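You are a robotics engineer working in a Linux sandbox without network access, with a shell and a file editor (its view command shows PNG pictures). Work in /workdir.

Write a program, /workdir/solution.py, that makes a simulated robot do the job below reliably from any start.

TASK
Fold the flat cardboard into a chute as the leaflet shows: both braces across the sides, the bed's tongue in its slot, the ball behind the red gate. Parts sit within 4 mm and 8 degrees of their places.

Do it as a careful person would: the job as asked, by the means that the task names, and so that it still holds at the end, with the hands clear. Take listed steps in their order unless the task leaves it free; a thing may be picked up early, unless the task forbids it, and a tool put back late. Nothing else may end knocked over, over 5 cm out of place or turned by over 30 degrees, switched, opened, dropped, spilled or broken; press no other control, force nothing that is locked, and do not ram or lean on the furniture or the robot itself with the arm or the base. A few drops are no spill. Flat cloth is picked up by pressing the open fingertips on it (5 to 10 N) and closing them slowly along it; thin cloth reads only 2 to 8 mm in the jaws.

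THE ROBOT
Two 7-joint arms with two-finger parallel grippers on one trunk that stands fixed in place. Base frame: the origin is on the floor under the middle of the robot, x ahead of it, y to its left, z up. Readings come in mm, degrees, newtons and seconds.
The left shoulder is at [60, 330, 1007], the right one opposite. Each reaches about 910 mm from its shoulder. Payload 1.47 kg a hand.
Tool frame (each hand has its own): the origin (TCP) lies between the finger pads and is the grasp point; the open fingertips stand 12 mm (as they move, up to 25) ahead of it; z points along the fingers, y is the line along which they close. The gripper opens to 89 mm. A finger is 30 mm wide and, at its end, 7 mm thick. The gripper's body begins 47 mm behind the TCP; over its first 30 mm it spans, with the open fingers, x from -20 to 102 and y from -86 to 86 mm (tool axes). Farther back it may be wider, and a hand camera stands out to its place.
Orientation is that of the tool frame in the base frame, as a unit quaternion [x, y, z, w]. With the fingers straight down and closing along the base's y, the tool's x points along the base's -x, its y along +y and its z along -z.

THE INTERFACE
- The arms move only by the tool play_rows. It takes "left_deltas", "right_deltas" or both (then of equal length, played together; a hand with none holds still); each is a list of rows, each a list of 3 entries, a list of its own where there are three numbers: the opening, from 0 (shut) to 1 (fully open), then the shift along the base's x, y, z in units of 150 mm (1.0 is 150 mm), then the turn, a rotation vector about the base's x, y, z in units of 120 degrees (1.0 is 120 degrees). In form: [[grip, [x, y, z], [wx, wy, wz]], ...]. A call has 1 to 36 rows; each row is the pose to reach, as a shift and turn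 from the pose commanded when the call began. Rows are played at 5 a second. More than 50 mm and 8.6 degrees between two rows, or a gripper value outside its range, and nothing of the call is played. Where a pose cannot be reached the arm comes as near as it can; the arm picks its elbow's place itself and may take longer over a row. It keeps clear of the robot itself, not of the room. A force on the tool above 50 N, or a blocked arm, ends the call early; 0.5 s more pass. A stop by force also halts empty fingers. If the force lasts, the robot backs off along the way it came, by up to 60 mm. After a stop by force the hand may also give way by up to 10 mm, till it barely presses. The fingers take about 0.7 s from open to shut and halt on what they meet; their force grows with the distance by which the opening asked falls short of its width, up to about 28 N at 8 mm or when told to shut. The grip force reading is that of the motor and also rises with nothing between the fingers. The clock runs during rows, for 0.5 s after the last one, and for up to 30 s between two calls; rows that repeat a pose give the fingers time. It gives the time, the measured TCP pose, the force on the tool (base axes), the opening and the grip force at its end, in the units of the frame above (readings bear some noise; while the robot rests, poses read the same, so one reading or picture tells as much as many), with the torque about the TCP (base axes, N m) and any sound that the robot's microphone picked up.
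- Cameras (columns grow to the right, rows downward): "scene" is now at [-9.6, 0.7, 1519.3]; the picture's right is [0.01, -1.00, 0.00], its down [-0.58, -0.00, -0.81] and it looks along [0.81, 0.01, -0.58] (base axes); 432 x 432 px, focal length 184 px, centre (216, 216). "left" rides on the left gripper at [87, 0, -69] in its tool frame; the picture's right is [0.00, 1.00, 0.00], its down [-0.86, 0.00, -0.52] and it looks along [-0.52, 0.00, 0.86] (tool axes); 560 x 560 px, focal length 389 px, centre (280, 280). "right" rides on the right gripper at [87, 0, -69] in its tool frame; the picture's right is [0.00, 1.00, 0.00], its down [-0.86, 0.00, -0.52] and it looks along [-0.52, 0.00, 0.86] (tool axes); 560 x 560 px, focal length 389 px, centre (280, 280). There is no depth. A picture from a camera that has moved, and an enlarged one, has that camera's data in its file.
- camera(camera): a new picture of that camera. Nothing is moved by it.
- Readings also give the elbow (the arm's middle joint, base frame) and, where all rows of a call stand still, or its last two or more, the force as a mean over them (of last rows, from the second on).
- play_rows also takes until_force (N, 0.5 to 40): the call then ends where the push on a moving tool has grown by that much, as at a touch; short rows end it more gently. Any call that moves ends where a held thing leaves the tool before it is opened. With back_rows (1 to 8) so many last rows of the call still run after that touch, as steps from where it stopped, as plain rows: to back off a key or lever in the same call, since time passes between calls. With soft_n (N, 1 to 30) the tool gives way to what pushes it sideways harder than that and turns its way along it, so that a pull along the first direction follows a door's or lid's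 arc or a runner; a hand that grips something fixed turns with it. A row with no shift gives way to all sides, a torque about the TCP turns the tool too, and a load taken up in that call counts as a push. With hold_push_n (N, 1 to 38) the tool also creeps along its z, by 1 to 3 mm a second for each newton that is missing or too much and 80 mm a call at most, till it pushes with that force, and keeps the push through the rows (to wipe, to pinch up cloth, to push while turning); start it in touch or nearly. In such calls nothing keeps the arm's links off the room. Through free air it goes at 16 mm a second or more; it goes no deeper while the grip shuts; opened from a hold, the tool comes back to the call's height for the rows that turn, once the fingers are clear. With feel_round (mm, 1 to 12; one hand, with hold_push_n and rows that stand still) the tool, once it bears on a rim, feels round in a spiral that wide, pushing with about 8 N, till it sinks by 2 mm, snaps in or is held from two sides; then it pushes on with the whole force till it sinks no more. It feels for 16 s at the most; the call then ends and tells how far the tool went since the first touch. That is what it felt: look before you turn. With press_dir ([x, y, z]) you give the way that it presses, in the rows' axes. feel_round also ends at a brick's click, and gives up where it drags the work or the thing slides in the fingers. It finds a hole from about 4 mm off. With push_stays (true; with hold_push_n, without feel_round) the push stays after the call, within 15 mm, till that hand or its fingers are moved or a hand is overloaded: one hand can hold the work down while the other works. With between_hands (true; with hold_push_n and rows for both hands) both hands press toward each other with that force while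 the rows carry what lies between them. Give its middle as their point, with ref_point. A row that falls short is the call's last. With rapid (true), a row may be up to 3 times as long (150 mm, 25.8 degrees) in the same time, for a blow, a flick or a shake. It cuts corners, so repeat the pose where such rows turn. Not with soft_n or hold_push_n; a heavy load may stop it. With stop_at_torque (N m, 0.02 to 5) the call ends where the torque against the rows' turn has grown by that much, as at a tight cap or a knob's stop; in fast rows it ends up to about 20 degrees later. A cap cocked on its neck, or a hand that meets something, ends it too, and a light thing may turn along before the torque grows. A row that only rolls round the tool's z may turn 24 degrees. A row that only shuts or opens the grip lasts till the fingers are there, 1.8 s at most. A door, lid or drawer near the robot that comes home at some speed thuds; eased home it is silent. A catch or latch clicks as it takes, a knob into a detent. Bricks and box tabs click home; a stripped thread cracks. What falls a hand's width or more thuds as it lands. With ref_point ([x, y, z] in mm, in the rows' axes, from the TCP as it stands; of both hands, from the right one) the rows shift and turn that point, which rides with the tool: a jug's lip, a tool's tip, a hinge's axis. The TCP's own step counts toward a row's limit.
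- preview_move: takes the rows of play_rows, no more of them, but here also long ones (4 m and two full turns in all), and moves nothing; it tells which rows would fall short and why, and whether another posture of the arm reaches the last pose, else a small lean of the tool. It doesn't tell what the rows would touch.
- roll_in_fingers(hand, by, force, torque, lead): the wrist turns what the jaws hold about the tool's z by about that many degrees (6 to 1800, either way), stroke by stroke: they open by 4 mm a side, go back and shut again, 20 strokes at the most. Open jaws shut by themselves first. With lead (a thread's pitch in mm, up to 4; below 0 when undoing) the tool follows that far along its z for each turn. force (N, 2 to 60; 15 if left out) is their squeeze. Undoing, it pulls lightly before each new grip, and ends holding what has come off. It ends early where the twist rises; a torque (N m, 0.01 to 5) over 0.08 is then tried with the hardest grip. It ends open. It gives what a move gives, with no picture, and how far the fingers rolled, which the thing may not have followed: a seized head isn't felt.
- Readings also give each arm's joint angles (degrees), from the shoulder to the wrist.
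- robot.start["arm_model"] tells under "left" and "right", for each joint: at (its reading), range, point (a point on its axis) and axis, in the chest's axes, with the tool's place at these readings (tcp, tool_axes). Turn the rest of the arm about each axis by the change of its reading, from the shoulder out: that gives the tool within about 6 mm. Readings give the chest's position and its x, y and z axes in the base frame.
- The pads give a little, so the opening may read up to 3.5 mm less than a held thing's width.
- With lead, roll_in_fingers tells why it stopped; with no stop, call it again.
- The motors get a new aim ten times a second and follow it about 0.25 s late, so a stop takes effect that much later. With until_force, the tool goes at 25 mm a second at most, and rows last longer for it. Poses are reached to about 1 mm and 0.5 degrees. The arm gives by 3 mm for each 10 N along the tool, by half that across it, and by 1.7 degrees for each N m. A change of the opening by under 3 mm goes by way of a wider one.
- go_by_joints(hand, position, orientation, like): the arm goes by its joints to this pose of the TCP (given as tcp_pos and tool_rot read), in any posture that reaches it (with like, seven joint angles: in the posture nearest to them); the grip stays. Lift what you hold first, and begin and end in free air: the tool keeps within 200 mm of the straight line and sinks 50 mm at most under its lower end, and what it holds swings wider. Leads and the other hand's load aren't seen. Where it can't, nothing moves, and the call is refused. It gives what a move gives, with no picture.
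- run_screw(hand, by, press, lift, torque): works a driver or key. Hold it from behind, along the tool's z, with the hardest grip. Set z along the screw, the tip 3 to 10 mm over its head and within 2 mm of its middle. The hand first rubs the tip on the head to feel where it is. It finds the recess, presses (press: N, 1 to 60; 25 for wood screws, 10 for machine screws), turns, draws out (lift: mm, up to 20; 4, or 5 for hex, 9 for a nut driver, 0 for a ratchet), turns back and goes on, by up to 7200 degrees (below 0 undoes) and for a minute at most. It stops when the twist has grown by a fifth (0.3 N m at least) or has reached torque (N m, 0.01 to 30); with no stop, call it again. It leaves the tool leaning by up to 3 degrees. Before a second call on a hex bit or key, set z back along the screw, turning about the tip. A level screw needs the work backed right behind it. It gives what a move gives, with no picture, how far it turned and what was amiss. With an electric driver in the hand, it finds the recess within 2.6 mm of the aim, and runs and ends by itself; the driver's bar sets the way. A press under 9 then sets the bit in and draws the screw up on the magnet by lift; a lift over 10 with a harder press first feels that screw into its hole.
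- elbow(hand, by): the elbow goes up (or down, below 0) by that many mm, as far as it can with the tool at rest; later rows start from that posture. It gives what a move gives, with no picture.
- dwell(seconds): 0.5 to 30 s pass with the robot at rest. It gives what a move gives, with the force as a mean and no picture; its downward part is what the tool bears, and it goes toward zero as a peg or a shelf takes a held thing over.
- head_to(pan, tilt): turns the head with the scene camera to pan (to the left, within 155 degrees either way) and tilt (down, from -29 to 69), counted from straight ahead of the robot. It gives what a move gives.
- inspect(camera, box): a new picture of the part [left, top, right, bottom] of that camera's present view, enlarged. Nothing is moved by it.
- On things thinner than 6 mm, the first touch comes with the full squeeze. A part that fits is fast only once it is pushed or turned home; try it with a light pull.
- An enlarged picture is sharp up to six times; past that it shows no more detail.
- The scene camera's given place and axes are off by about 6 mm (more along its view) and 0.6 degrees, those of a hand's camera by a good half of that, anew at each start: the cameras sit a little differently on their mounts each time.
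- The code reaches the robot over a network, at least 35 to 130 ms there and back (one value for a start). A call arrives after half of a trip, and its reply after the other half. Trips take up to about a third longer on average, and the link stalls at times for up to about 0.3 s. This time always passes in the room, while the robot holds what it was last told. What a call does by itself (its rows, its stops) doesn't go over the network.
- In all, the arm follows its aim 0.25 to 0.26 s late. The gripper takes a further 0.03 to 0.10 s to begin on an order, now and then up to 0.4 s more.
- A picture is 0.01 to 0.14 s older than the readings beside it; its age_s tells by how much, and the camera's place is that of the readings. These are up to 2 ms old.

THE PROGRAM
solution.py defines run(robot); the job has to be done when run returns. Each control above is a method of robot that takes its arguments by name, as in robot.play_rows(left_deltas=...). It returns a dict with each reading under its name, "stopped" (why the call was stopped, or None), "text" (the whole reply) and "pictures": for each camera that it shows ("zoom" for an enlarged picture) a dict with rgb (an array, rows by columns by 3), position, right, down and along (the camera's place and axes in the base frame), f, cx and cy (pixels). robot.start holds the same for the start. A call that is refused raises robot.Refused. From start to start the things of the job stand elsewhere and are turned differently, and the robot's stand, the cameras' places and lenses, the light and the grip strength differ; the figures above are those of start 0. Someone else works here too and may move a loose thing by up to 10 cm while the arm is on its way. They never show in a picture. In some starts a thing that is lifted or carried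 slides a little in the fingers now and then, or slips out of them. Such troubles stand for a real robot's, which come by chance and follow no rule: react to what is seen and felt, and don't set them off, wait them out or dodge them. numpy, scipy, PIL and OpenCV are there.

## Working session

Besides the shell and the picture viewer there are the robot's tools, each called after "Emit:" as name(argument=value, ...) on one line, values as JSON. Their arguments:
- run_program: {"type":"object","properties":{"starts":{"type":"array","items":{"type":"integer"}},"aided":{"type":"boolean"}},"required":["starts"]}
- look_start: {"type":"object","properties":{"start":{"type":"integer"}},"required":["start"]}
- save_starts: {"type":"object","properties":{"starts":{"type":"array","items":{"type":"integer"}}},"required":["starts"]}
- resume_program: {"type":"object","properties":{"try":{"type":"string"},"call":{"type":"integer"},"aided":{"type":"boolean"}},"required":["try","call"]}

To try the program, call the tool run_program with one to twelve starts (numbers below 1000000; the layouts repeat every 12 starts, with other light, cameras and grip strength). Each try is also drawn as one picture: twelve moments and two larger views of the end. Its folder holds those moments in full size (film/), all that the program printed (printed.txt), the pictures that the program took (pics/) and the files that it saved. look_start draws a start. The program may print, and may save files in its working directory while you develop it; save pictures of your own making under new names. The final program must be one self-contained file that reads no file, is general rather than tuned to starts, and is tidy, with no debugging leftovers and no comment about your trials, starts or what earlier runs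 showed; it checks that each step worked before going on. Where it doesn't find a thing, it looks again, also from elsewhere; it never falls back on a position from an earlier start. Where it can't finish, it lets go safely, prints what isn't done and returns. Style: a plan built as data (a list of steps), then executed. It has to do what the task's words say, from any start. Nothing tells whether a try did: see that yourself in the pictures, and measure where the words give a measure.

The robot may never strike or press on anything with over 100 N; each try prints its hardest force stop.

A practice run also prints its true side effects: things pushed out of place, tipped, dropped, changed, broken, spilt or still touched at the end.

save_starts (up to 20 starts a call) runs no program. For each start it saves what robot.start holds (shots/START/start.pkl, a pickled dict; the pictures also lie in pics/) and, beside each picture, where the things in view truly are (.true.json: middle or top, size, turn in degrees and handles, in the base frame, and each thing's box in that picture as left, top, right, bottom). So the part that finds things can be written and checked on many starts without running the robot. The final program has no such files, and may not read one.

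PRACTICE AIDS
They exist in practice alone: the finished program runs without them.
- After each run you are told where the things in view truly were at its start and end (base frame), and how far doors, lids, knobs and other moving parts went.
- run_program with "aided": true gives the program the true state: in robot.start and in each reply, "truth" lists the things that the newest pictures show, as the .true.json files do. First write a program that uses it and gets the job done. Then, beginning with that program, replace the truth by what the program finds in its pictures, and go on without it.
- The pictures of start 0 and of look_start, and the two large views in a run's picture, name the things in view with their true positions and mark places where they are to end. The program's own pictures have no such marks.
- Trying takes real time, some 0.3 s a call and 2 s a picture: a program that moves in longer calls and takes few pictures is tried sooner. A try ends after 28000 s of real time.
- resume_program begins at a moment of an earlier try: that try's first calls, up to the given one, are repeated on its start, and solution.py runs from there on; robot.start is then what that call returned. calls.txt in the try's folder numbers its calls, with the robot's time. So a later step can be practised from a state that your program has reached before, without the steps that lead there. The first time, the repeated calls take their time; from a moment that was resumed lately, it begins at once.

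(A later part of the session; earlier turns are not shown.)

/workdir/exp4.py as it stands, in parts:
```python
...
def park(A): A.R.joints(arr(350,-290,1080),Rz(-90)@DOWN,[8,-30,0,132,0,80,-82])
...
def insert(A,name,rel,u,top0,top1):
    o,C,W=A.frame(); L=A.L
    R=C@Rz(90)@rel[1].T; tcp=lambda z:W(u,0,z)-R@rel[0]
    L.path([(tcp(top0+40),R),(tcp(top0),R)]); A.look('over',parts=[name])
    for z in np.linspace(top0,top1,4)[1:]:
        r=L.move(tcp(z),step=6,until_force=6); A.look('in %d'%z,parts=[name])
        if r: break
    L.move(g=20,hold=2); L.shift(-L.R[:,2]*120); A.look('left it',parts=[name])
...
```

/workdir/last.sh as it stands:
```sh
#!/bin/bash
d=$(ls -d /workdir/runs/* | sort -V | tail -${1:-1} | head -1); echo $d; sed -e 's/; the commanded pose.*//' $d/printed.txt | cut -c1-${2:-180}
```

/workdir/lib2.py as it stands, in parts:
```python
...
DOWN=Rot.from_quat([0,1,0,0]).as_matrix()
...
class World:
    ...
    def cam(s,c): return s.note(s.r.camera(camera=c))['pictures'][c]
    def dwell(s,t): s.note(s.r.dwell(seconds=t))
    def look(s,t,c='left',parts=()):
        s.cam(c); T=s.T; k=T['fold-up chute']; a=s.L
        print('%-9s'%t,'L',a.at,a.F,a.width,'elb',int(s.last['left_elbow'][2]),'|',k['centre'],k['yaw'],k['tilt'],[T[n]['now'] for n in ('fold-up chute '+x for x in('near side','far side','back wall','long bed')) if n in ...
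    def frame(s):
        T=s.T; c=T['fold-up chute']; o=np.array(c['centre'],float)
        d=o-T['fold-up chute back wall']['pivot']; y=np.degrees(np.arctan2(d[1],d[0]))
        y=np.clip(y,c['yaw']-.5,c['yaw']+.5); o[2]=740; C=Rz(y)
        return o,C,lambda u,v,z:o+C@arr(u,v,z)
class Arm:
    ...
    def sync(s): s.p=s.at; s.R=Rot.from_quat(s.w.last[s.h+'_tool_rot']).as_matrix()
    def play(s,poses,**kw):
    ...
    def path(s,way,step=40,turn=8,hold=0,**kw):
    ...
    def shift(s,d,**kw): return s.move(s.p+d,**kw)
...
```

Emit:
resume_program(try="024_start11", call=110, aided=true)

```text
start 11: the program ran to its end; ended at 236 s after 53 calls; force stops 0; side effects: fr card is still touched; picture: runs/030_start11/film.png
truly, at the start (base frame, mm): fold-up chute middle [716.0, 161.0, 741.0], turned -91.0 degrees; tall brace middle [726.0, -132.0, 785.0], turned -8.0 degrees; low brace middle [741.0, -63.0, 767.0], turned -8.0 degrees; red gate middle [613.0, -45.0, 784.0], turned -8.0 degrees; orange ball middle [608.0, -115.0, 771.0], turned -98.0 degrees; fold-up chute near side middle [647.0, 187.0, 741.0], turned to 0.0 degrees (shut 90.0, open 0.0)
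truly, at the end (base frame, mm): fold-up chute middle [556.0, 203.0, 741.0], turned -89.0 degrees; tall brace middle [554.0, 303.0, 776.0], turned 1.0 degrees; low brace middle [556.0, 193.0, 758.0], turned 1.0 degrees; red gate middle [614.0, -47.0, 784.0], turned -9.0 degrees; fold-up chute far side middle [585.0, 228.0, 783.0], turned to 88.5 degrees (shut 90.0, open 0.0); fold-up chute near side middle [527.0, 227.0, 783.0], turned to 89.1 degrees (shut 90.0, open 0.0); small parts board middle [671.0, -92.0, 751.0], turned -99.0 degrees; fold-up chute back wall middle [552.0, 372.0, 759.0], turned to 24.2 degrees (shut 90.0, open 0.0); fold-up chute long bed middle [548.0, 529.0, 825.0], turned to -2.0 degrees (shut 109.0, open 0.0); chute leaflet middle [1001.0, 205.0, 873.0], turned -96.0 degrees
truly, parts that move: fold-up chute near side turns from 90 (shut) to 0 (open) degrees: 0 at the start, 0 to 91 on the way, 89.1 at the end; fold-up chute far side turns from 90 (shut) to 0 (open) degrees: 89.8 at the start, 88.3 to 89.8 on the way, 88.5 at the end; fold-up chute back wall turns from 90 (shut) to 0 (open) degrees: 0 at the start, 0 to 40.3 on the way, 24.2 at the end; fold-up chute long bed turns from 109 (shut) to 0 (open) degrees: -0 at the start, -2 to 6.5 on the way, -2 at the end
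.  0.2 0. ] 29.9 elb 1130 | [552.0, 203.0, 741.0] -89.0 0 [88.7, 88.9, 0.0, -0.0] ([742.0, -64.0, 767.0], -9.0, 0)
gripped   L [687.  -59.7 781.3] [ 0.   0.9 -0.2] 2.6 elb 1130 | [552.0, 203.0, 741.0] -89.0 0 [88.7, 88.9, 0.0, -0.0] ([741.0, -68.0, 767.0], -9.0, 0)
lifting   L [688.  -58.9 798.1] [-1.  -0.3 -0.3] 2.6 elb 1139 | [552.0, 203.0, 741.0] -89.0 0 [88.7, 88.9, 0.0, -0.0] ([742.0, -68.0, 784.0], -9.0, 0)
lifted    L [688.4 -57.  930.2] [ 0.3 -0.8 -0.7] 2.6 elb 1185 | [552.0, 203.0, 741.0] -89.0 0 [88.7, 88.9, 0.0, -0.0] ([743.0, -66.0, 916.0], -9.0, 0)
over      L [496.6 190.2 851.9] [-0.1  0.5  0.5] 2.6 elb 1301 | [552.0, 203.0, 741.0] -89.0 0 [88.7, 88.9, 0.0, -0.0] ([551.0, 191.0, 838.0], 1.0, 0)
in 86     L [498.  189.8 826.8] [0.1 0.1 0.8] 2.6 elb 1295 | [552.0, 201.0, 741.0] -89.0 0 [89.3, 88.3, 0.0, -0.0] ([553.0, 191.0, 812.0], 1.0, 0)
in 58     L [498.5 189.7 799.3] [0.3 0.  0.1] 2.6 elb 1287 | [552.0, 201.0, 741.0] -89.0 0 [89.3, 88.3, 0.0, -0.0] ([553.0, 190.0, 785.0], 1.0, 0)
in 30     L [497.8 188.1 771.8] [0.2 0.6 3.7] 2.6 elb 1274 | [553.0, 199.0, 741.0] -89.0 0 [89.2, 88.4, 0.0, -0.0] ([553.0, 189.0, 758.0], 1.0, 0)
left it   L [449.6 190.2 881.9] [-0.2  0.1 -0.1] 19.9 elb 1299 | [553.0, 199.0, 741.0] -89.0 0 [89.2, 88.4, 0.0, -0.0] ([553.0, 189.0, 758.0], 1.0, 0)
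over      L [553.2 295.2 997.9] [ 0.  -0.8  0.9] 19.9 elb 1293 | [553.0, 199.0, 741.0] -89.0 0 [89.2, 88.4, 0.0, -0.0]
over      L [ 553.7  545.4 1000.4] [ 0.3 -0.5  1.4] 19.9 elb 1261 | [553.0, 199.0, 741.0] -89.0 0 [89.2, 88.4, 0.0, -0.0]
joints right [17.4, 3.1, 4.7, 121.3, 56.3, 51.6, -103.3] [125.1, -306.5, 1297.2] [-0.1  0.2 -0.1] None
hold [556.8 118.2 770.1] [-5.7 -6.6 21.3] [281.8, -220.6, 1178.5]
pinch [544.7 608.9 763. ] [-1.7 -1.7  4.6] 50.3
45        L [549.4 515.4 952.3] [-1.1  1.8  0.7] 50.3 elb 1160 | [556.0, 202.0, 741.0] -89.0 0 [89.1, 88.5, 40.1, 6.3]
up        L [ 552.6  337.6 1021.3] [-2.6  0.9  1.4] 50.3 elb 1017 | [556.0, 203.0, 741.0] -89.0 0 [89.1, 88.5, 40.1, 5.7]
up        L [ 552.6  337.6 1021.3] [-2.6  0.9  1.4] 50.3 elb 1017 | [556.0, 203.0, 741.0] -89.0 0 [89.1, 88.5, 40.1, 5.8]
let go    L [ 552.4  337.3 1021.5] [ 0.5 -0.2 -0.5] 70.0 elb 1017 | [556.0, 203.0, 741.0] -89.0 0 [89.1, 88.5, 24.2, -2.0]
let go    L [ 552.4  337.3 1021.5] [ 0.5 -0.2 -0.5] 70.0 elb 1017 | [556.0, 203.0, 741.0] -89.0 0 [89.1, 88.5, 24.2, -2.0]
rest      L [ 545.   604.  1159.8] [-0.9  0.3  0.1] 70.0 elb 1232 | [556.0, 203.0, 741.0] -89.0 0 [89.1, 88.5, 24.2, -2.0]
```

```bash
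/workdir/last.sh 1 220 | head -12
```

```text
/workdir/runs/030_start11
joints right [9.3, -36.5, -1.0, 130.6, -0.6, 85.5, -81.3] [-71.6, -354.6, 1274.2] [-0.1  0.   0.1] None
at        L [687.  -59.9 781.6] [0.  0.2 0. ] 29.9 elb 1130 | [552.0, 203.0, 741.0] -89.0 0 [88.7, 88.9, 0.0, -0.0] ([742.0, -64.0, 767.0], -9.0, 0)
gripped   L [687.  -59.7 781.3] [ 0.   0.9 -0.2] 2.6 elb 1130 | [552.0, 203.0, 741.0] -89.0 0 [88.7, 88.9, 0.0, -0.0] ([741.0, -68.0, 767.0], -9.0, 0)
lifting   L [688.  -58.9 798.1] [-1.  -0.3 -0.3] 2.6 elb 1139 | [552.0, 203.0, 741.0] -89.0 0 [88.7, 88.9, 0.0, -0.0] ([742.0, -68.0, 784.0], -9.0, 0)
lifted    L [688.4 -57.  930.2] [ 0.3 -0.8 -0.7] 2.6 elb 1185 | [552.0, 203.0, 741.0] -89.0 0 [88.7, 88.9, 0.0, -0.0] ([743.0, -66.0, 916.0], -9.0, 0)
over      L [496.6 190.2 851.9] [-0.1  0.5  0.5] 2.6 elb 1301 | [552.0, 203.0, 741.0] -89.0 0 [88.7, 88.9, 0.0, -0.0] ([551.0, 191.0, 838.0], 1.0, 0)
in 86     L [498.  189.8 826.8] [0.1 0.1 0.8] 2.6 elb 1295 | [552.0, 201.0, 741.0] -89.0 0 [89.3, 88.3, 0.0, -0.0] ([553.0, 191.0, 812.0], 1.0, 0)
in 58     L [498.5 189.7 799.3] [0.3 0.  0.1] 2.6 elb 1287 | [552.0, 201.0, 741.0] -89.0 0 [89.3, 88.3, 0.0, -0.0] ([553.0, 190.0, 785.0], 1.0, 0)
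in 30     L [497.8 188.1 771.8] [0.2 0.6 3.7] 2.6 elb 1274 | [553.0, 199.0, 741.0] -89.0 0 [89.2, 88.4, 0.0, -0.0] ([553.0, 189.0, 758.0], 1.0, 0)
left it   L [449.6 190.2 881.9] [-0.2  0.1 -0.1] 19.9 elb 1299 | [553.0, 199.0, 741.0] -89.0 0 [89.2, 88.4, 0.0, -0.0] ([553.0, 189.0, 758.0], 1.0, 0)
over      L [553.2 295.2 997.9] [ 0.  -0.8  0.9] 19.9 elb 1293 | [553.0, 199.0, 741.0] -89.0 0 [89.2, 88.4, 0.0, -0.0]
```

```bash
cd /workdir; cat >> exp4.py <<'E'
def settle(A,a): A.dwell(0.5); a.sync()
def push_strip(A):
    A.cam('left'); A.cam('scene'); o,C,W=A.frame(); L=A.L; settle(A,L)
    a0=A.T['fold-up chute back wall']['now']-1.5
    R=C@DOWN; tcp=lambda u,z:W(u-15,0,z+24.4); c=lambda a:np.cos(np.radians(a)); s=lambda a:np.sin(np.radians(a))
    def lk(t): A.cam('scene'); A.look(t)
    L.path([(tcp(-130-349*c(a0)-15,349*s(a0)+60),R,6),(tcp(-130-349*c(a0)-15,349*s(a0)-30),)]); lk('beside')
    r=lambda a:np.interp(a,[a0,60,90],[347,335,325])
    for a,b in [(a0,40),(40,60),(60,90),(90,112)]:
        L.play([(tcp(-130-r(t)*c(t),r(t)*s(t)-30),R,6) for t in np.linspace(a,b,12)]); lk('arc %d'%b)
    return tcp,lk,c,s
E
cat > solution.py <<'E'
import sys; sys.path.insert(0,'/workdir')
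from exp4 import *
def run(robot):
    A=World(robot); L,H=A.L,A.R
    tcp,lk,c,s=push_strip(A)
    for a,b in [(112,125),(125,140)]:
        L.play([(tcp(-100-200*c(t),81+200*s(t)),L.R,6) for t in np.linspace(a,b,6)],); lk('arc %d'%b)
    A.dwell(10)
    H.sync(); H.shift([0,0,8],step=4); H.shift([0,-120,60]); park(A); lk('free')
    for a,b in [(140,160),(160,180),(180,190)]:
        r=lambda t:np.interp(t,[140,190],[200,165])
        L.play([(tcp(-100-r(t)*c(t),81+r(t)*s(t)),L.R,6) for t in np.linspace(a,b,10)],); lk('arc %d'%b)
    L.shift([0,0,-40],step=4,until_force=3); lk('down')
    A.dwell(12); lk('held')
E
```

```text
(no output)
```

Emit:
resume_program(try="030_start11", call=163, aided=true)

```text
start 11: the program ran to its end; ended at 290 s after 45 calls; force stops 2, the hardest at 55 N; side effects: fr card near is still touched; picture: runs/031_start11/film.png
truly, at the start (base frame, mm): fold-up chute middle [716.0, 161.0, 741.0], turned -91.0 degrees; tall brace middle [726.0, -132.0, 785.0], turned -8.0 degrees; low brace middle [741.0, -63.0, 767.0], turned -8.0 degrees; red gate middle [613.0, -45.0, 784.0], turned -8.0 degrees; orange ball middle [608.0, -115.0, 771.0], turned -98.0 degrees; fold-up chute near side middle [647.0, 187.0, 741.0], turned to 0.0 degrees (shut 90.0, open 0.0)
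truly, at the end (base frame, mm): fold-up chute middle [555.0, 199.0, 742.0], turned -89.0 degrees; tall brace middle [553.0, 298.0, 776.0], turned 1.0 degrees; low brace middle [739.0, -87.0, 759.0], turned -9.0 degrees; orange ball middle [607.0, -118.0, 771.0], turned -100.0 degrees; fold-up chute near side middle [525.0, 223.0, 783.0], turned to 87.8 degrees (shut 90.0, open 0.0); fold-up chute far side middle [583.0, 224.0, 783.0], turned to 89.8 degrees (shut 90.0, open 0.0); fold-up chute back wall middle [552.0, 371.0, 742.0], turned to 0.0 degrees (shut 90.0, open 0.0); small parts board middle [672.0, -93.0, 751.0], turned -99.0 degrees; fold-up chute long bed middle [549.0, 541.0, 742.0], turned to -0.0 degrees (shut 109.0, open 0.0); yellow towel middle [625.0, -361.0, 768.0]; chute leaflet middle [1001.0, 205.0, 873.0], turned -96.0 degrees
truly, parts that move: fold-up chute near side turns from 90 (shut) to 0 (open) degrees: 0 at the start, 0 to 91 on the way, 87.8 at the end; fold-up chute far side turns from 90 (shut) to 0 (open) degrees: 89.8 at the start, 88.8 to 89.8 on the way, 89.8 at the end; fold-up chute back wall turns from 90 (shut) to 0 (open) degrees: 0 at the start, 0 to 0 on the way, 0 at the end; fold-up chute long bed turns from 109 (shut) to 0 (open) degrees: -0 at the start, -0 to -0 on the way, -0 at the end
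  STOP stopped in row 18 (left hand): the force on the tool passed its limit at 50 N (the readings are from after the stop); the commanded pose is now the measured one
beside    L [546.1 717.2 765.2] [ 0.2 -0.7  1.5] 12.9 elb 1167 | [555.0, 207.0, 741.0] -89.0 0 [88.7, 88.9, 0.0, -0.0]
arc 40    L [547.4 610.  951.9] [0.  0.3 0.3] 5.2 elb 1260 | [555.0, 198.0, 741.0] -89.0 0 [88.8, 88.8, 0.0, -0.0]
arc 60    L [ 550.2  517.5 1024.6] [ 0.2 -0.5 -0.6] 5.2 elb 1284 | [556.0, 198.0, 741.0] -89.0 0 [88.7, 88.8, 0.0, -0.0]
arc 90    L [ 552.6  351.8 1059.3] [-0.4  0.6  0.3] 5.2 elb 1296 | [556.0, 199.0, 741.0] -89.0 0 [88.7, 88.8, 0.0, -0.0]
arc 112   L [ 554.2  229.1 1037.3] [-0.6 -0.9  0. ] 5.2 elb 1291 | [556.0, 199.0, 741.0] -89.0 0 [88.7, 88.8, 0.0, -0.0]
arc 125   L [ 554.8  206.6 1011.1] [-0.1 -0.2  0.2] 5.2 elb 1290 | [556.0, 199.0, 741.0] -89.0 0 [88.7, 88.8, 0.0, -0.0]
arc 140   L [555.  167.  975.6] [0.1 0.1 0.3] 5.2 elb 1284 | [556.0, 199.0, 741.0] -89.0 0 [88.7, 88.8, 0.0, -0.0]
joints right [8.8, -36.4, -0.9, 130.5, -0.2, 85.7, -81.8] [-69.9, -351.3, 1273.8] [-0.1 -0.2  0.6] None
free      L [555.  166.8 975.1] [ 0.4 -0.4  0. ] 5.2 elb 1284 | [556.0, 199.0, 741.0] -89.0 0 [88.7, 88.8, 0.0, -0.0]
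arc 160   L [555.  147.4 910.1] [-0.9  0.1 -0.1] 5.2 elb 1279 | [556.0, 199.0, 741.0] -89.0 0 [88.7, 88.8, 0.0, -0.0]
arc 180   L [556.  148.3 846.6] [0.1 0.2 0.1] 5.2 elb 1265 | [556.0, 199.0, 741.0] -89.0 0 [88.7, 88.8, 0.0, -0.0]
arc 190   L [554.7 158.  816. ] [-0.7  1.   0. ] 5.2 elb 1258 | [556.0, 199.0, 741.0] -89.0 0 [88.7, 88.8, 0.0, -0.0]
down      L [555.9 159.1 779.9] [-0.5 -0.5  1.3] 5.2 elb 1244 | [556.0, 199.0, 741.0] -89.0 0 [88.3, 89.3, 0.0, -0.0]
held      L [554.8 158.9 780.1] [-0.1  0.   0.2] 5.2 elb 1246 | [555.0, 199.0, 742.0] -89.0 0 [87.8, 89.8, 0.0, -0.0]
```

```bash
cd /workdir; tail -2 runs/030_start11/calls.txt; /workdir/last.sh 1 220 | head -5
```

```text
162 235.5 s camera
163 235.7 s camera
/workdir/runs/031_start11
  STOP stopped in row 18 (left hand): the force on the tool passed its limit at 50 N (the readings are from after the stop)
beside    L [546.1 717.2 765.2] [ 0.2 -0.7  1.5] 12.9 elb 1167 | [555.0, 207.0, 741.0] -89.0 0 [88.7, 88.9, 0.0, -0.0]
arc 40    L [547.4 610.  951.9] [0.  0.3 0.3] 5.2 elb 1260 | [555.0, 198.0, 741.0] -89.0 0 [88.8, 88.8, 0.0, -0.0]
arc 60    L [ 550.2  517.5 1024.6] [ 0.2 -0.5 -0.6] 5.2 elb 1284 | [556.0, 198.0, 741.0] -89.0 0 [88.7, 88.8, 0.0, -0.0]
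```

```bash
cd /workdir; ls; cat lib2.py; cat exp4.py; cat solution.py
```

```text
__pycache__
exp1.py
exp2.py
exp3.py
exp4.py
geo.py
k1.py
k2.py
k3.py
kin.py
last.sh
lib.py
lib2.py
m.png
m2.png
m_left.png
m_right.png
m_scene.png
mont.py
o1.py
o2.py
pics
runs
shots
solution.py
start0
tr.py
import numpy as np, math
from scipy.spatial.transform import Rotation as Rot
np.set_printoptions(precision=1,suppress=True,linewidth=200)
DOWN=Rot.from_quat([0,1,0,0]).as_matrix()
def arr(*a): return np.array(a,float)
def rot(ax,a): return Rot.from_rotvec(np.array(ax,float)/np.linalg.norm(ax)*a,degrees=True).as_matrix()
def Rx(a): return rot((1,0,0),a)
def Ry(a): return rot((0,1,0),a)
def Rz(a): return rot((0,0,1),a)
def tiplen(w): return np.interp(w,[0,20,45,66,78,88.7],[24.4,24.8,23.0,19.8,16.8,12.5])
class World:
    def __init__(s,robot):
        s.r=robot; s.last=robot.start; s.T={}; s.note(robot.start)
        s.L=Arm(s,'left'); s.R=Arm(s,'right')
    def note(s,r):
        if 'left_tcp_pos' in r: s.last=r
        for t in r.get('truth',[]): s.T[t['name']]=t
        return r
    def cam(s,c): return s.note(s.r.camera(camera=c))['pictures'][c]
    def dwell(s,t): s.note(s.r.dwell(seconds=t))
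    def look(s,t,c='left',parts=()):
        s.cam(c); T=s.T; k=T['fold-up chute']; a=s.L
        print('%-9s'%t,'L',a.at,a.F,a.width,'elb',int(s.last['left_elbow'][2]),'|',k['centre'],k['yaw'],k['tilt'],[T[n]['now'] for n in ('fold-up chute '+x for x in('near side','far side','back wall','long bed')) if n in T],*[(T[p]['centre'],T[p]['yaw'],T[p]['tilt']) for p in parts if p in T])
    def frame(s):
        T=s.T; c=T['fold-up chute']; o=np.array(c['centre'],float)
        d=o-T['fold-up chute back wall']['pivot']; y=np.degrees(np.arctan2(d[1],d[0]))
        y=np.clip(y,c['yaw']-.5,c['yaw']+.5); o[2]=740; C=Rz(y)
        return o,C,lambda u,v,z:o+C@arr(u,v,z)
class Arm:
    def __init__(s,w,h): s.w,s.h=w,h; s.sync(); s.g=s.width
    @property
    def at(s): return np.array(s.w.last[s.h+'_tcp_pos'],float)
    @property
    def F(s): return np.array(s.w.last[s.h+'_wrist_force'],float)
    @property
    def width(s): return s.w.last[s.h+'_width']
    def sync(s): s.p=s.at; s.R=Rot.from_quat(s.w.last[s.h+'_tool_rot']).as_matrix()
    def play(s,poses,**kw):
        while poses:
            c,poses=poses[:36],poses[36:]
            rows=[[float(np.clip(g/88.7,0,1)),list((p-s.p)/150),list(Rot.from_matrix(R@s.R.T).as_rotvec(degrees=True)/120)] for p,R,g in c]
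            r=s.w.note(s.w.r.play_rows(**{s.h+'_deltas':rows},**kw)); s.p,s.R,s.g=c[-1]
            short='out of reach' in r['text']
            for l in r['text'].split('\n'):
                if 'reach' in l or 'sound' in l or 'heard' in l: print('  !',l)
            if r['stopped'] or short or 'hold_push_n' in kw: s.sync()
            if r['stopped'] or short:
                if 'as much as was asked' not in (r['stopped'] or ''): print('  STOP',r['stopped'])
                return r['stopped'] or 'short'
    def path(s,way,step=40,turn=8,hold=0,**kw):
        p,R,g=s.p,s.R,s.g; out=[]
        for w in way:
            w=list(w)+[None]*3
            p1=p if w[0] is None else np.array(w[0],float); R1=R if w[1] is None else w[1]; g1=g if w[2] is None else w[2]
            rv=Rot.from_matrix(R1@R.T).as_rotvec()
            n=max(1,math.ceil(max(np.linalg.norm(p1-p)/step,np.degrees(np.linalg.norm(rv))/turn)))
            out+=[(p+(p1-p)*i/n,Rot.from_rotvec(rv*i/n).as_matrix()@R,g+(g1-g)*i/n) for i in range(1,n+1)]
            p,R,g=p1,R1,g1
        return s.play(out+out[-1:]*hold,**kw)
    def move(s,p=None,R=None,g=None,**kw): return s.path([(p,R,g)],**kw)
    def shift(s,d,**kw): return s.move(s.p+d,**kw)
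    def joints(s,p,R,like):
        r=s.w.note(s.w.r.go_by_joints(hand=s.h,position=list(map(float,p)),orientation=list(Rot.from_matrix(R).as_quat()),like=like))
        s.p,s.R=np.array(p,float),R
        print('joints',s.h,s.w.last[s.h+'_joint angles'],s.w.last[s.h+'_elbow'],s.at-p,r['stopped'])
from lib2 import *
def park(A): A.R.joints(arr(350,-290,1080),Rz(-90)@DOWN,[8,-30,0,132,0,80,-82])
def ready(A): A.R.joints(arr(500,-20,980),Rx(45)@Rz(-90)@DOWN,[23,10,0,115,57,51,-104])
def over(A,x=0,y=0,z=1000,yaw=180):
    c=A.T['fold-up chute']['centre']
    A.L.move(arr(c[0]+x,c[1]+y,z),Rz(yaw)@DOWN); A.look('over')
def pinch_strip(A,u0=-160,high=60):
    o,C,W=A.frame(); L=A.L; R=C@DOWN; t=tiplen(66)
    L.path([(W(u0,0,high),R,66),(W(u0,0,t+6),R)])
    L.move(W(u0,0,t-6),until_force=3)
    L.shift([0,0,tiplen(52)-t-0.3],g=55,hold=1)
    L.move(g=47,hold=2); print('pinch',L.at,L.F,L.width)
def hold(A,u,v,F=22,pitch=45):
    o,C,W=A.frame(); H=A.R
    Rh=C@Ry(pitch)@DOWN; off=Rh@arr(-13,0,24.4)
    H.path([(W(u,v,110)-off,Rh,0),(W(u,v,10)-off,Rh)])
    H.move(W(u,v,-6)-off,Rh,until_force=5)
    H.move(hold=4,hold_push_n=F,press_dir=[0,0,-1],push_stays=True); print('hold',H.at,H.F,A.last['right_elbow'])
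def unhold(A):
    A.R.sync(); A.R.shift([0,0,15],step=8); A.R.sync(); A.R.shift([0,-80,130])
def pick(A,name,tilt,v,dz,c=15):
    b=A.T[name]; B=Rz(b['yaw']); top=arr(*b['centre'][:2],b['foot_top_z'][1]); L=A.L
    R=B@Ry(-tilt)@Rz(180)@DOWN; p=top+B@arr(v,0,-dz)-R@arr(c,0,24.4)
    L.path([(p+[0,0,110],R,30)]); A.cam('left')
    L.path([(p+[0,0,40],),(p,)],step=15); A.look('at',parts=[name])
    L.move(g=0,hold=3); A.look('gripped',parts=[name])
    rel=(R.T@(top-p),R.T@B)
    L.move(p+[0,0,16],step=4); A.look('lifting',parts=[name])
    L.move(p+[0,0,150]); A.look('lifted',parts=[name])
    return rel
def insert(A,name,rel,u,top0,top1):
    o,C,W=A.frame(); L=A.L
    R=C@Rz(90)@rel[1].T; tcp=lambda z:W(u,0,z)-R@rel[0]
    L.path([(tcp(top0+40),R),(tcp(top0),R)]); A.look('over',parts=[name])
    for z in np.linspace(top0,top1,4)[1:]:
        r=L.move(tcp(z),step=6,until_force=6); A.look('in %d'%z,parts=[name])
        if r: break
    L.move(g=20,hold=2); L.shift(-L.R[:,2]*120); A.look('left it',parts=[name])
def lift_strip(A,d=200,a1=85):
    o,C,W=A.frame(); L=A.L
    pinch_strip(A,u0=-215-d,high=250)
    p0,R0,g=L.p,L.R,L.g; V=C[:,1]; H1=W(-130,0,1.5)
    pose=lambda a:(H1+rot(V,a)@(p0-H1),rot(V,a)@R0,g)
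    L.play([pose(a) for a in np.linspace(0,45,12)[1:]]); A.look('45')
    L.play([pose(a) for a in np.linspace(45,a1,12)[1:]]); A.look('up'); A.look('up','scene')
    A.dwell(8); L.move(g=70,hold=3); A.look('let go'); A.look('let go','scene')
    L.path([(L.p+[0,0,120],),(W(-400,0,420),R0)]); A.look('rest'); A.cam('scene')
def settle(A,a): A.dwell(0.5); a.sync()
def push_strip(A):
    A.cam('left'); A.cam('scene'); o,C,W=A.frame(); L=A.L; settle(A,L)
    a0=A.T['fold-up chute back wall']['now']-1.5
    R=C@DOWN; tcp=lambda u,z:W(u-15,0,z+24.4); c=lambda a:np.cos(np.radians(a)); s=lambda a:np.sin(np.radians(a))
    def lk(t): A.cam('scene'); A.look(t)
    L.path([(tcp(-130-349*c(a0)-15,349*s(a0)+60),R,6),(tcp(-130-349*c(a0)-15,349*s(a0)-30),)]); lk('beside')
    r=lambda a:np.interp(a,[a0,60,90],[347,335,325])
    for a,b in [(a0,40),(40,60),(60,90),(90,112)]:
        L.play([(tcp(-130-r(t)*c(t),r(t)*s(t)-30),R,6) for t in np.linspace(a,b,12)]); lk('arc %d'%b)
    return tcp,lk,c,s
import sys; sys.path.insert(0,'/workdir')
from exp4 import *
def run(robot):
    A=World(robot); L,H=A.L,A.R
    tcp,lk,c,s=push_strip(A)
    for a,b in [(112,125),(125,140)]:
        L.play([(tcp(-100-200*c(t),81+200*s(t)),L.R,6) for t in np.linspace(a,b,6)],); lk('arc %d'%b)
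    A.dwell(10)
    H.sync(); H.shift([0,0,8],step=4); H.shift([0,-120,60]); park(A); lk('free')
    for a,b in [(140,160),(160,180),(180,190)]:
        r=lambda t:np.interp(t,[140,190],[200,165])
        L.play([(tcp(-100-r(t)*c(t),81+r(t)*s(t)),L.R,6) for t in np.linspace(a,b,10)],); lk('arc %d'%b)
    L.shift([0,0,-40],step=4,until_force=3); lk('down')
    A.dwell(12); lk('held')
```

```bash
cd /workdir; cat exp2.py; cat exp3.py; cat last.sh; cat geo.py; cat kin.py; cat mont.py
```

```text
from lib import *
def tiplen(w): return np.interp(w,[0,20,45,66,78,88.7],[24.4,24.8,23.0,19.8,16.8,12.5])
def rot(ax,a): return Rot.from_rotvec(np.array(ax,float)/np.linalg.norm(ax)*a,degrees=True).as_matrix()
def frame(A):
    T=A.T; c=T['fold-up chute']; o=np.array(c['centre'],float)
    d=o-T['fold-up chute back wall']['pivot']; y=np.degrees(np.arctan2(d[1],d[0]))
    y=np.clip(y,c['yaw']-.5,c['yaw']+.5); o[2]=740
    return o,Rz(y),y
def look(A,t,c='left'):
    A.cam(c); A.st(t); A.tru()
def survey(A):
    c=A.T['fold-up chute']['centre']
    A.move('left',arr(c[0]-60,c[1]+200,1020),Rz(-90)@DOWN); A.cam('left'); A.cam('scene')
def pinch_wall(A,u0=-160,high=60):
    o,C,y=frame(A); W=lambda u,v,z:o+C@arr(u,v,z)
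    R=C@DOWN; t=tiplen(66)
    A.path('left',[(W(u0,0,high),R,66/88.7),(W(u0,0,t+6),R)])
    A.move('left',W(u0,0,t-6),until_force=3); A.st('table')
    A.move('left',A.p('left')+[0,0,tiplen(52)-t-0.3],g=55/88.7,hold=1); A.st('near')
    A.move('left',g=47/88.7,hold=2); A.st('pinch'); print(A.last['left_gripper_force'])
def roll(A,s,a):
    p1,R=A.p('left'),A.R('left'); g=A.g['left']; U=-R[:,0]; V=R[:,1]
    P=p1+s*28*V; P[2]=741.5; out=[]
    for k in np.linspace(0,a,int(a/7.5)+2)[1:]:
        Q=rot(U,-s*k); out.append((P+Q@(p1-P)+[0,0,5*min(1,k/30)],Q@R,g))
    A.play('left',out+out[-1:]*6+out[::-1][1:]+[(p1+[0,0,1],R,g)]); look(A,'back')
    A.grip('left',66/88.7)
    A.move('left',A.p('left')+[0,0,40]); look(A,'free')
def prefold(A):
    o,C,y=frame(A); b=(arr(*A.T['tall brace']['centre'])+A.T['red gate']['centre'])/2
    pinch_wall(A,high=200); roll(A,-1,52)
    pinch_wall(A)
    X=min(550,o[0]-90); Y=max(o[1],b[1]+75+85+130)
    A.move('left',arr(X,Y+160,A.p('left')[2]+1),Rz(-90)@DOWN,step=15,astep=2); look(A,'dragged')
    A.move('left',A.p('left')-[0,0,4],until_force=3)
    roll(A,1,43)
    A.move('left',A.p('left')+[0,0,200]); look(A,'up')
def hold(A,u,v,F=22,pitch=45):
    o,C,y=frame(A); W=lambda u,v,z:o+C@arr(u,v,z)
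    Rh=C@Ry(pitch)@DOWN; off=Rh@arr(-13,0,24.4)
    A.path('right',[(W(u,v,110)-off,Rh,0),(W(u,v,10)-off,Rh)])
    A.move('right',W(u,v,-6)-off,Rh,until_force=5); print('touch',C.T@(A.p('right')+off-o))
    A.move('right',hold=4,hold_push_n=F,press_dir=[0,0,-1],push_stays=True); A.st('hold')
def fold(A,s,u=-40):
    A.cam('left'); o,C,y=frame(A); W=lambda u,v,z:o+C@arr(u,v,z)
    th0=A.T['fold-up chute '+('near' if s<0 else 'far')+' side']['now']
    L=121-0.343*(u-6+130)
    R=C@Rz(-90-s*10)@DOWN
    tcp=lambda r,z:W(u,s*(28+r+15),z+24.4)
    c=lambda t:L*np.cos(np.radians(t)); sn=lambda t:L*np.sin(np.radians(t))
    A.path('left',[(tcp(c(th0)+8,150),R,0),(tcp(c(th0)+8,3),R),(tcp(c(th0)+1,3),R)]); look(A,'beside')
    for a,b in[(th0,30),(30,45),(45,60)]:
        A.play('left',[(tcp(c(t)-1-5*(t-th0)/(60-th0),3+0.85*(sn(t)-sn(th0))),R,0) for t in np.linspace(a,b,7)[1:]]); look(A,'arc %d'%b)
    A.move('left',tcp(0,60),step=8); look(A,'upright')
    A.move('left',tcp(-45,60),step=8,until_force=2.5); look(A,'limit'); A.cam('scene')
    A.note(A.r.dwell(seconds=12)); look(A,'held')
    A.path('left',[(tcp(35,70),),(tcp(50,180),)],step=15); look(A,'released')
from exp2 import *
PARK=arr(400,-330,1060)
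def park(A): A.move('right',PARK,Rz(-90)@DOWN)
def squeeze(A,lead=104,w=58):
    A.cam('right'); A.cam('scene'); o,C,y=frame(A); W=lambda u,v,z:o+C@arr(u,v,z)
    R=C@Ry(45)@DOWN; tcp=lambda u,z,w:W(u,0,z)-R@arr(15,0,tiplen(w))
    A.path('right',[(tcp(150,120,88.7),R,1),(tcp(140,23,88.7),)])
    A.move('right',tcp(lead,23,88.7),step=6); look(A,'straddle','right')
    A.play('right',[(tcp(lead,23,k),R,k/88.7) for k in list(np.linspace(85,w,8))+[w,w]]); look(A,'squeezed','right')
def pick(A,name,tilt,v,dz):
    b=A.T[name]; B=Rz(b['yaw']); top=arr(*b['centre'][:2],b['foot_top_z'][1])
    R=B@Ry(-tilt)@Rz(180)@DOWN; p=top+B@arr(v,0,-dz)-R@arr(15,0,24.4)
    A.path('left',[(p+[0,0,110],R,30/88.7)]); A.cam('left')
    A.path('left',[(p+[0,0,40],),(p,)],step=15); A.cam('left'); A.st('at')
    A.move('left',g=0,hold=3); A.st('gripped')
    rel=(A.R('left').T@(top-A.p('left')),A.R('left').T@B)
    A.move('left',p+[0,0,20],step=5); A.st('lifting')
    A.move('left',p+[0,0,150]); look(A,'lifted'); print(A.T[name])
    return rel
def insert(A,name,rel,u,top0,top1):
    o,C,y=frame(A); W=lambda u,v,z:o+C@arr(u,v,z)
    R=C@Rz(90)@rel[1].T; tcp=lambda z:W(u,0,z)-R@rel[0]
    A.path('left',[(tcp(top0+40),R),(tcp(top0),R)]); look(A,'over'); print(A.T.get(name),C.T@(A.p('left')-tcp(top0)))
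    for z in np.linspace(top0,top1,6)[1:]:
        r=A.move('left',tcp(z),step=6,until_force=6); look(A,'in %d'%z); print('     ',A.T.get(name,{}).get('centre'),A.T.get(name,{}).get('tilt'))
        if r['stopped']: break
    A.cam('scene')
    A.move('left',g=20/88.7,hold=2); A.move('left',A.p('left')-A.R('left')[:,2]*120); look(A,'left it'); print(A.T.get(name))
def unsqueeze(A):
    R=A.R('right'); p=A.p('right')
    A.move('right',p+R[:,2]*3,g=72/88.7,hold=1); A.move('right',p-R[:,2]*120); park(A)
def over(A,x=0,y=0,z=1000):
    c=A.T['fold-up chute']['centre']
    A.move('left',arr(c[0]+x,c[1]+y,z),Rz(180)@DOWN); look(A,'over')
def lift_strip(A,d=200,a1=108,a2=20):
    o,C,y=frame(A); W=lambda u,v,z:o+C@arr(u,v,z)
    pinch_wall(A,u0=-215-d,high=250)
    p0,R0,g=A.p('left'),A.R('left'),A.g['left']; V=C[:,1]
    H1=W(-130,0,1.5); H2=W(-215,0,1.5)
    def pose(a,b):
        Q1,Q2=rot(V,a),rot(V,b)
        return (H1+Q1@(H2+Q2@(p0-H2)-H1),Q1@Q2@R0,g)
    A.play('left',[pose(a,0) for a in np.linspace(0,45,12)[1:]]); look(A,'45')
    A.play('left',[pose(a,0) for a in np.linspace(45,90,12)[1:]]); look(A,'90'); A.cam('scene'); A.tru()
    A.play('left',[pose(a,0) for a in np.linspace(90,a1,6)[1:]]); look(A,'over')
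    A.note(A.r.dwell(seconds=12)); look(A,'held'); A.cam('scene')
    return pose
#!/bin/bash
d=$(ls -d /workdir/runs/* | sort -V | tail -${1:-1} | head -1); echo $d; sed -e 's/; the commanded pose.*//' $d/printed.txt | cut -c1-${2:-180}
import json, numpy as np, cv2
from PIL import Image
def load(f):
    c=json.load(open(f[:-4]+'.json')); c['rgb']=np.array(Image.open(f).convert('RGB')); return c
def proj(c,P):
    d=np.asarray(P,float)-c['position']; z=d@np.array(c['along'])
    return np.stack([c['cx']+c['f']*(d@np.array(c['right']))/z, c['cy']+c['f']*(d@np.array(c['down']))/z],-1)
def ortho(c,o,a,b,ra,rb,s=3,grid=10):
    A,B=np.meshgrid(np.arange(ra[0],ra[1],1/s),np.arange(rb[1],rb[0],-1/s))
    P=np.array(o)+A[...,None]*a+B[...,None]*b
    uv=proj(c,P).astype(np.float32)-0.5
    im=cv2.remap(c['rgb'],uv[...,0],uv[...,1],cv2.INTER_CUBIC)
    if grid:
        g=im.copy()
        for x in range(int(np.ceil(ra[0]/grid)*grid),int(ra[1]),grid):
            X=int(round((x-ra[0])*s)); cv2.line(g,(X,0),(X,g.shape[0]),(0,0,255) if x%50==0 else (80,80,80),1)
            if x%20==0: cv2.putText(im,str(x),(X,12),0,0.4,(255,255,0));cv2.putText(g,str(x),(X,12),0,0.4,(255,255,0))
        for y in range(int(np.ceil(rb[0]/grid)*grid),int(rb[1]),grid):
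            Y=int(round((rb[1]-y)*s)); cv2.line(g,(0,Y),(g.shape[1],Y),(0,0,255) if y%50==0 else (80,80,80),1)
            if y%20==0: cv2.putText(im,str(y),(0,Y),0,0.4,(255,255,0));cv2.putText(g,str(y),(0,Y),0,0.4,(255,255,0))
        im=(0.6*im+0.4*g).astype(np.uint8)
    return im
import numpy as np, pickle
from scipy.spatial.transform import Rotation as Rot
from scipy.optimize import least_squares
M=pickle.load(open('/workdir/shots/0/start.pkl','rb'))['arm_model']
def fk(h,q,full=False):
    m=M[h]; R=np.eye(3); t=np.zeros(3); pts=[]
    for a,p,ax,qq in zip(m['at'],m['point'],m['axis'],q):
        p=np.array(p); pts.append(R@p+t+[0,0,1007])
        r=Rot.from_rotvec(np.array(ax)/np.linalg.norm(ax)*np.radians(qq-a)).as_matrix()
        t=R@(p-r@p)+t; R=R@r
    P=R@np.array(m['tcp'])+t+[0,0,1007]; RR=R@np.array(m['tool_axes']).T
    return (P,RR,pts) if full else (P,RR)
def ik(h,p,R,q0):
    lo,hi=np.array(M[h]['range']).T
    def f(q):
        P,RR=fk(h,q)
        return np.r_[P-p,300*Rot.from_matrix(RR@R.T).as_rotvec(),0.02*q[2],0.002*(q-q0)]
    s=least_squares(f,np.clip(q0,lo+1,hi-1),bounds=(lo,hi))
    return s.x,np.linalg.norm(s.fun[:6])
if __name__=='__main__':
    from lib import *
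    np.set_printoptions(precision=0,suppress=True)
    for h,p,R in [('left',[700,260,830],Rz(180)@DOWN),('left',[780,160,765],Rz(180)@DOWN),('left',[820,160,765],Ry(-15)@Rz(180)@DOWN),('right',[690,110,765],Rx(45)@Rz(-90)@DOWN),('right',[751,-122,820],Rz(-180)@DOWN)]:
        q,e=ik(h,np.array(p),R,np.array([20,20,0,90,0,70,0.])); print(h,p,q,round(e,1),fk(h,q,True)[2][3])
import sys
from PIL import Image, ImageDraw
def mont(fs,out,cols=3,sz=560):
    n=len(fs); W=Image.new('RGB',(sz*cols,sz*((n+cols-1)//cols)))
    for i,f in enumerate(fs):
        im=Image.open(f).convert('RGB').resize((sz,sz),Image.LANCZOS)
        ImageDraw.Draw(im).text((3,3),'/'.join(f.split('/')[-3:]),fill=(255,255,0))
        W.paste(im,(sz*(i%cols),sz*(i//cols)))
    W.save(out)
if __name__=='__main__': mont(sys.argv[4:],sys.argv[1],int(sys.argv[2]),int(sys.argv[3]))
```

View /workdir/start0/pics/000_scene.png

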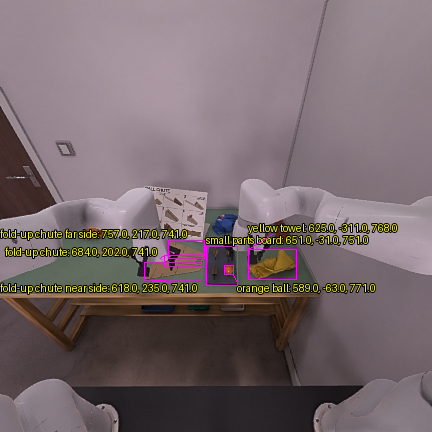

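```bash
cd /workdir; ls runs; ls runs/024_start11 runs/024_start11/pics | head -100; cat shots/11/pics/*scene*.true.json | head -150; cat runs/024_start11/calls.txt | cut -c1-100 | tail -60
```

```text
002_start8
003_start8
004_start4
005_start4
006_start4
007_start4
008_start4
009_start4
010_start4
011_start4
012_start4
013_start4
014_start4
015_start4
016_start0
017_start0
018_start0
019_start2
020_start11
021_start11
022_start11
023_start11
024_start11
025_start11
026_start4
027_start4
028_start4
029_start11
030_start11
031_start11
runs/024_start11:
calls.txt
film
film.png
pics
printed.txt
solution.py

runs/024_start11/pics:
000_left.json
000_left.png
000_right.json
000_right.png
000_scene.json
000_scene.png
004_left.json
004_left.png
005_scene.json
005_scene.png
013_left.json
013_left.png
016_left.json
016_left.png
024_left.json
024_left.png
028_left.json
028_left.png
031_left.json
031_left.png
033_left.json
033_left.png
038_left.json
038_left.png
041_left.json
041_left.png
043_left.json
043_left.png
045_left.json
045_left.png
048_left.json
048_left.png
050_left.json
050_left.png
052_left.json
052_left.png
053_scene.json
053_scene.png
056_left.json
056_left.png
058_left.json
058_left.png
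064_left.json
064_left.png
067_left.json
067_left.png
069_left.json
069_left.png
071_left.json
071_left.png
074_left.json
074_left.png
076_left.json
076_left.png
078_left.json
078_left.png
079_scene.json
079_scene.png
082_left.json
082_left.png
084_left.json
084_left.png
086_left.json
086_left.png
087_right.json
087_right.png
090_right.json
090_right.png
091_scene.json
091_scene.png
093_left.json
093_left.png
096_left.json
096_left.png
100_left.json
100_left.png
103_left.json
103_left.png
104_right.json
104_right.png
105_scene.json
105_scene.png
108_right.json
108_right.png
111_right.json
111_right.png
112_left.json
112_left.png
114_left.json
114_left.png
116_left.json
{"time_s": 0.0, "things": [{"name": "fold-up chute", "centre": [716.0, 161.0, 741.0], "size": [260.0, 56.0, 3.0], "yaw": -91.0, "tilt": 0, "foot_top_z": [740.0, 743.0], "box": [179, 206, 227, 218]}, {"name": "tall brace", "centre": [726.0, -132.0, 785.0], "size": [112.0, 3.0, 67.0], "yaw": -8.0, "tilt": 0, "foot_top_z": [752.0, 819.0]}, {"name": "low brace", "centre": [741.0, -63.0, 767.0], "size": [92.0, 3.0, 30.0], "yaw": -8.0, "tilt": 0, "foot_top_z": [752.0, 782.0]}, {"name": "red gate", "centre": [613.0, -45.0, 784.0], "size": [92.0, 3.0, 65.0], "yaw": -8.0, "tilt": 0, "foot_top_z": [752.0, 817.0]}, {"name": "orange ball", "centre": [608.0, -115.0, 771.0], "size": [43.0, 43.0, 43.0], "yaw": -98.0, "tilt": 0, "foot_top_z": [750.0, 793.0], "box": [250, 223, 259, 232]}, {"name": "fold-up chute near side", "centre": [647.0, 187.0, 741.0], "handles": [[578.0, 294.0, 741.0]], "moves": "turns", "axis": [0.03, 1.0, 0.0], "pivot": [688.0, 161.0, 741.0], "now": 0.0, "shut_open": [90.0, 0.0], "box": [173, 213, 226, 230]}]}51 83.3 s play_rows
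52 85.0 s play_rows
53 85.1 s camera
54 88.1 s play_rows
55 88.2 s camera
56 90.0 s play_rows
57 90.1 s camera
58 91.9 s play_rows
59 92.0 s camera
60 93.8 s play_rows
61 93.9 s camera
62 95.5 s play_rows
63 95.6 s camera
64 98.0 s play_rows
65 98.1 s camera
66 98.2 s camera
67 110.8 s dwell
68 110.9 s camera
69 114.3 s play_rows
70 114.4 s camera
71 116.1 s play_rows
72 116.2 s camera
73 116.3 s camera
74 119.1 s play_rows
75 119.2 s camera
76 119.3 s camera
77 122.7 s play_rows
78 122.7 s camera
79 125.7 s play_rows
80 125.8 s camera
81 127.8 s play_rows
82 129.2 s play_rows
83 130.8 s play_rows
84 130.9 s camera
85 134.1 s play_rows
86 134.2 s camera
87 134.3 s camera
88 134.4 s camera
89 138.2 s play_rows
90 140.2 s play_rows
91 140.3 s camera
92 148.2 s play_rows
93 148.3 s camera
94 148.4 s camera
95 149.7 s play_rows
96 149.8 s camera
97 151.4 s play_rows
98 151.5 s camera
99 153.0 s play_rows
100 153.1 s camera
101 154.7 s play_rows
102 154.8 s camera
103 156.4 s play_rows
104 156.5 s camera
105 158.0 s play_rows
106 158.1 s camera
107 158.2 s camera
108 159.6 s play_rows
109 161.5 s play_rows
110 161.6 s camera
```

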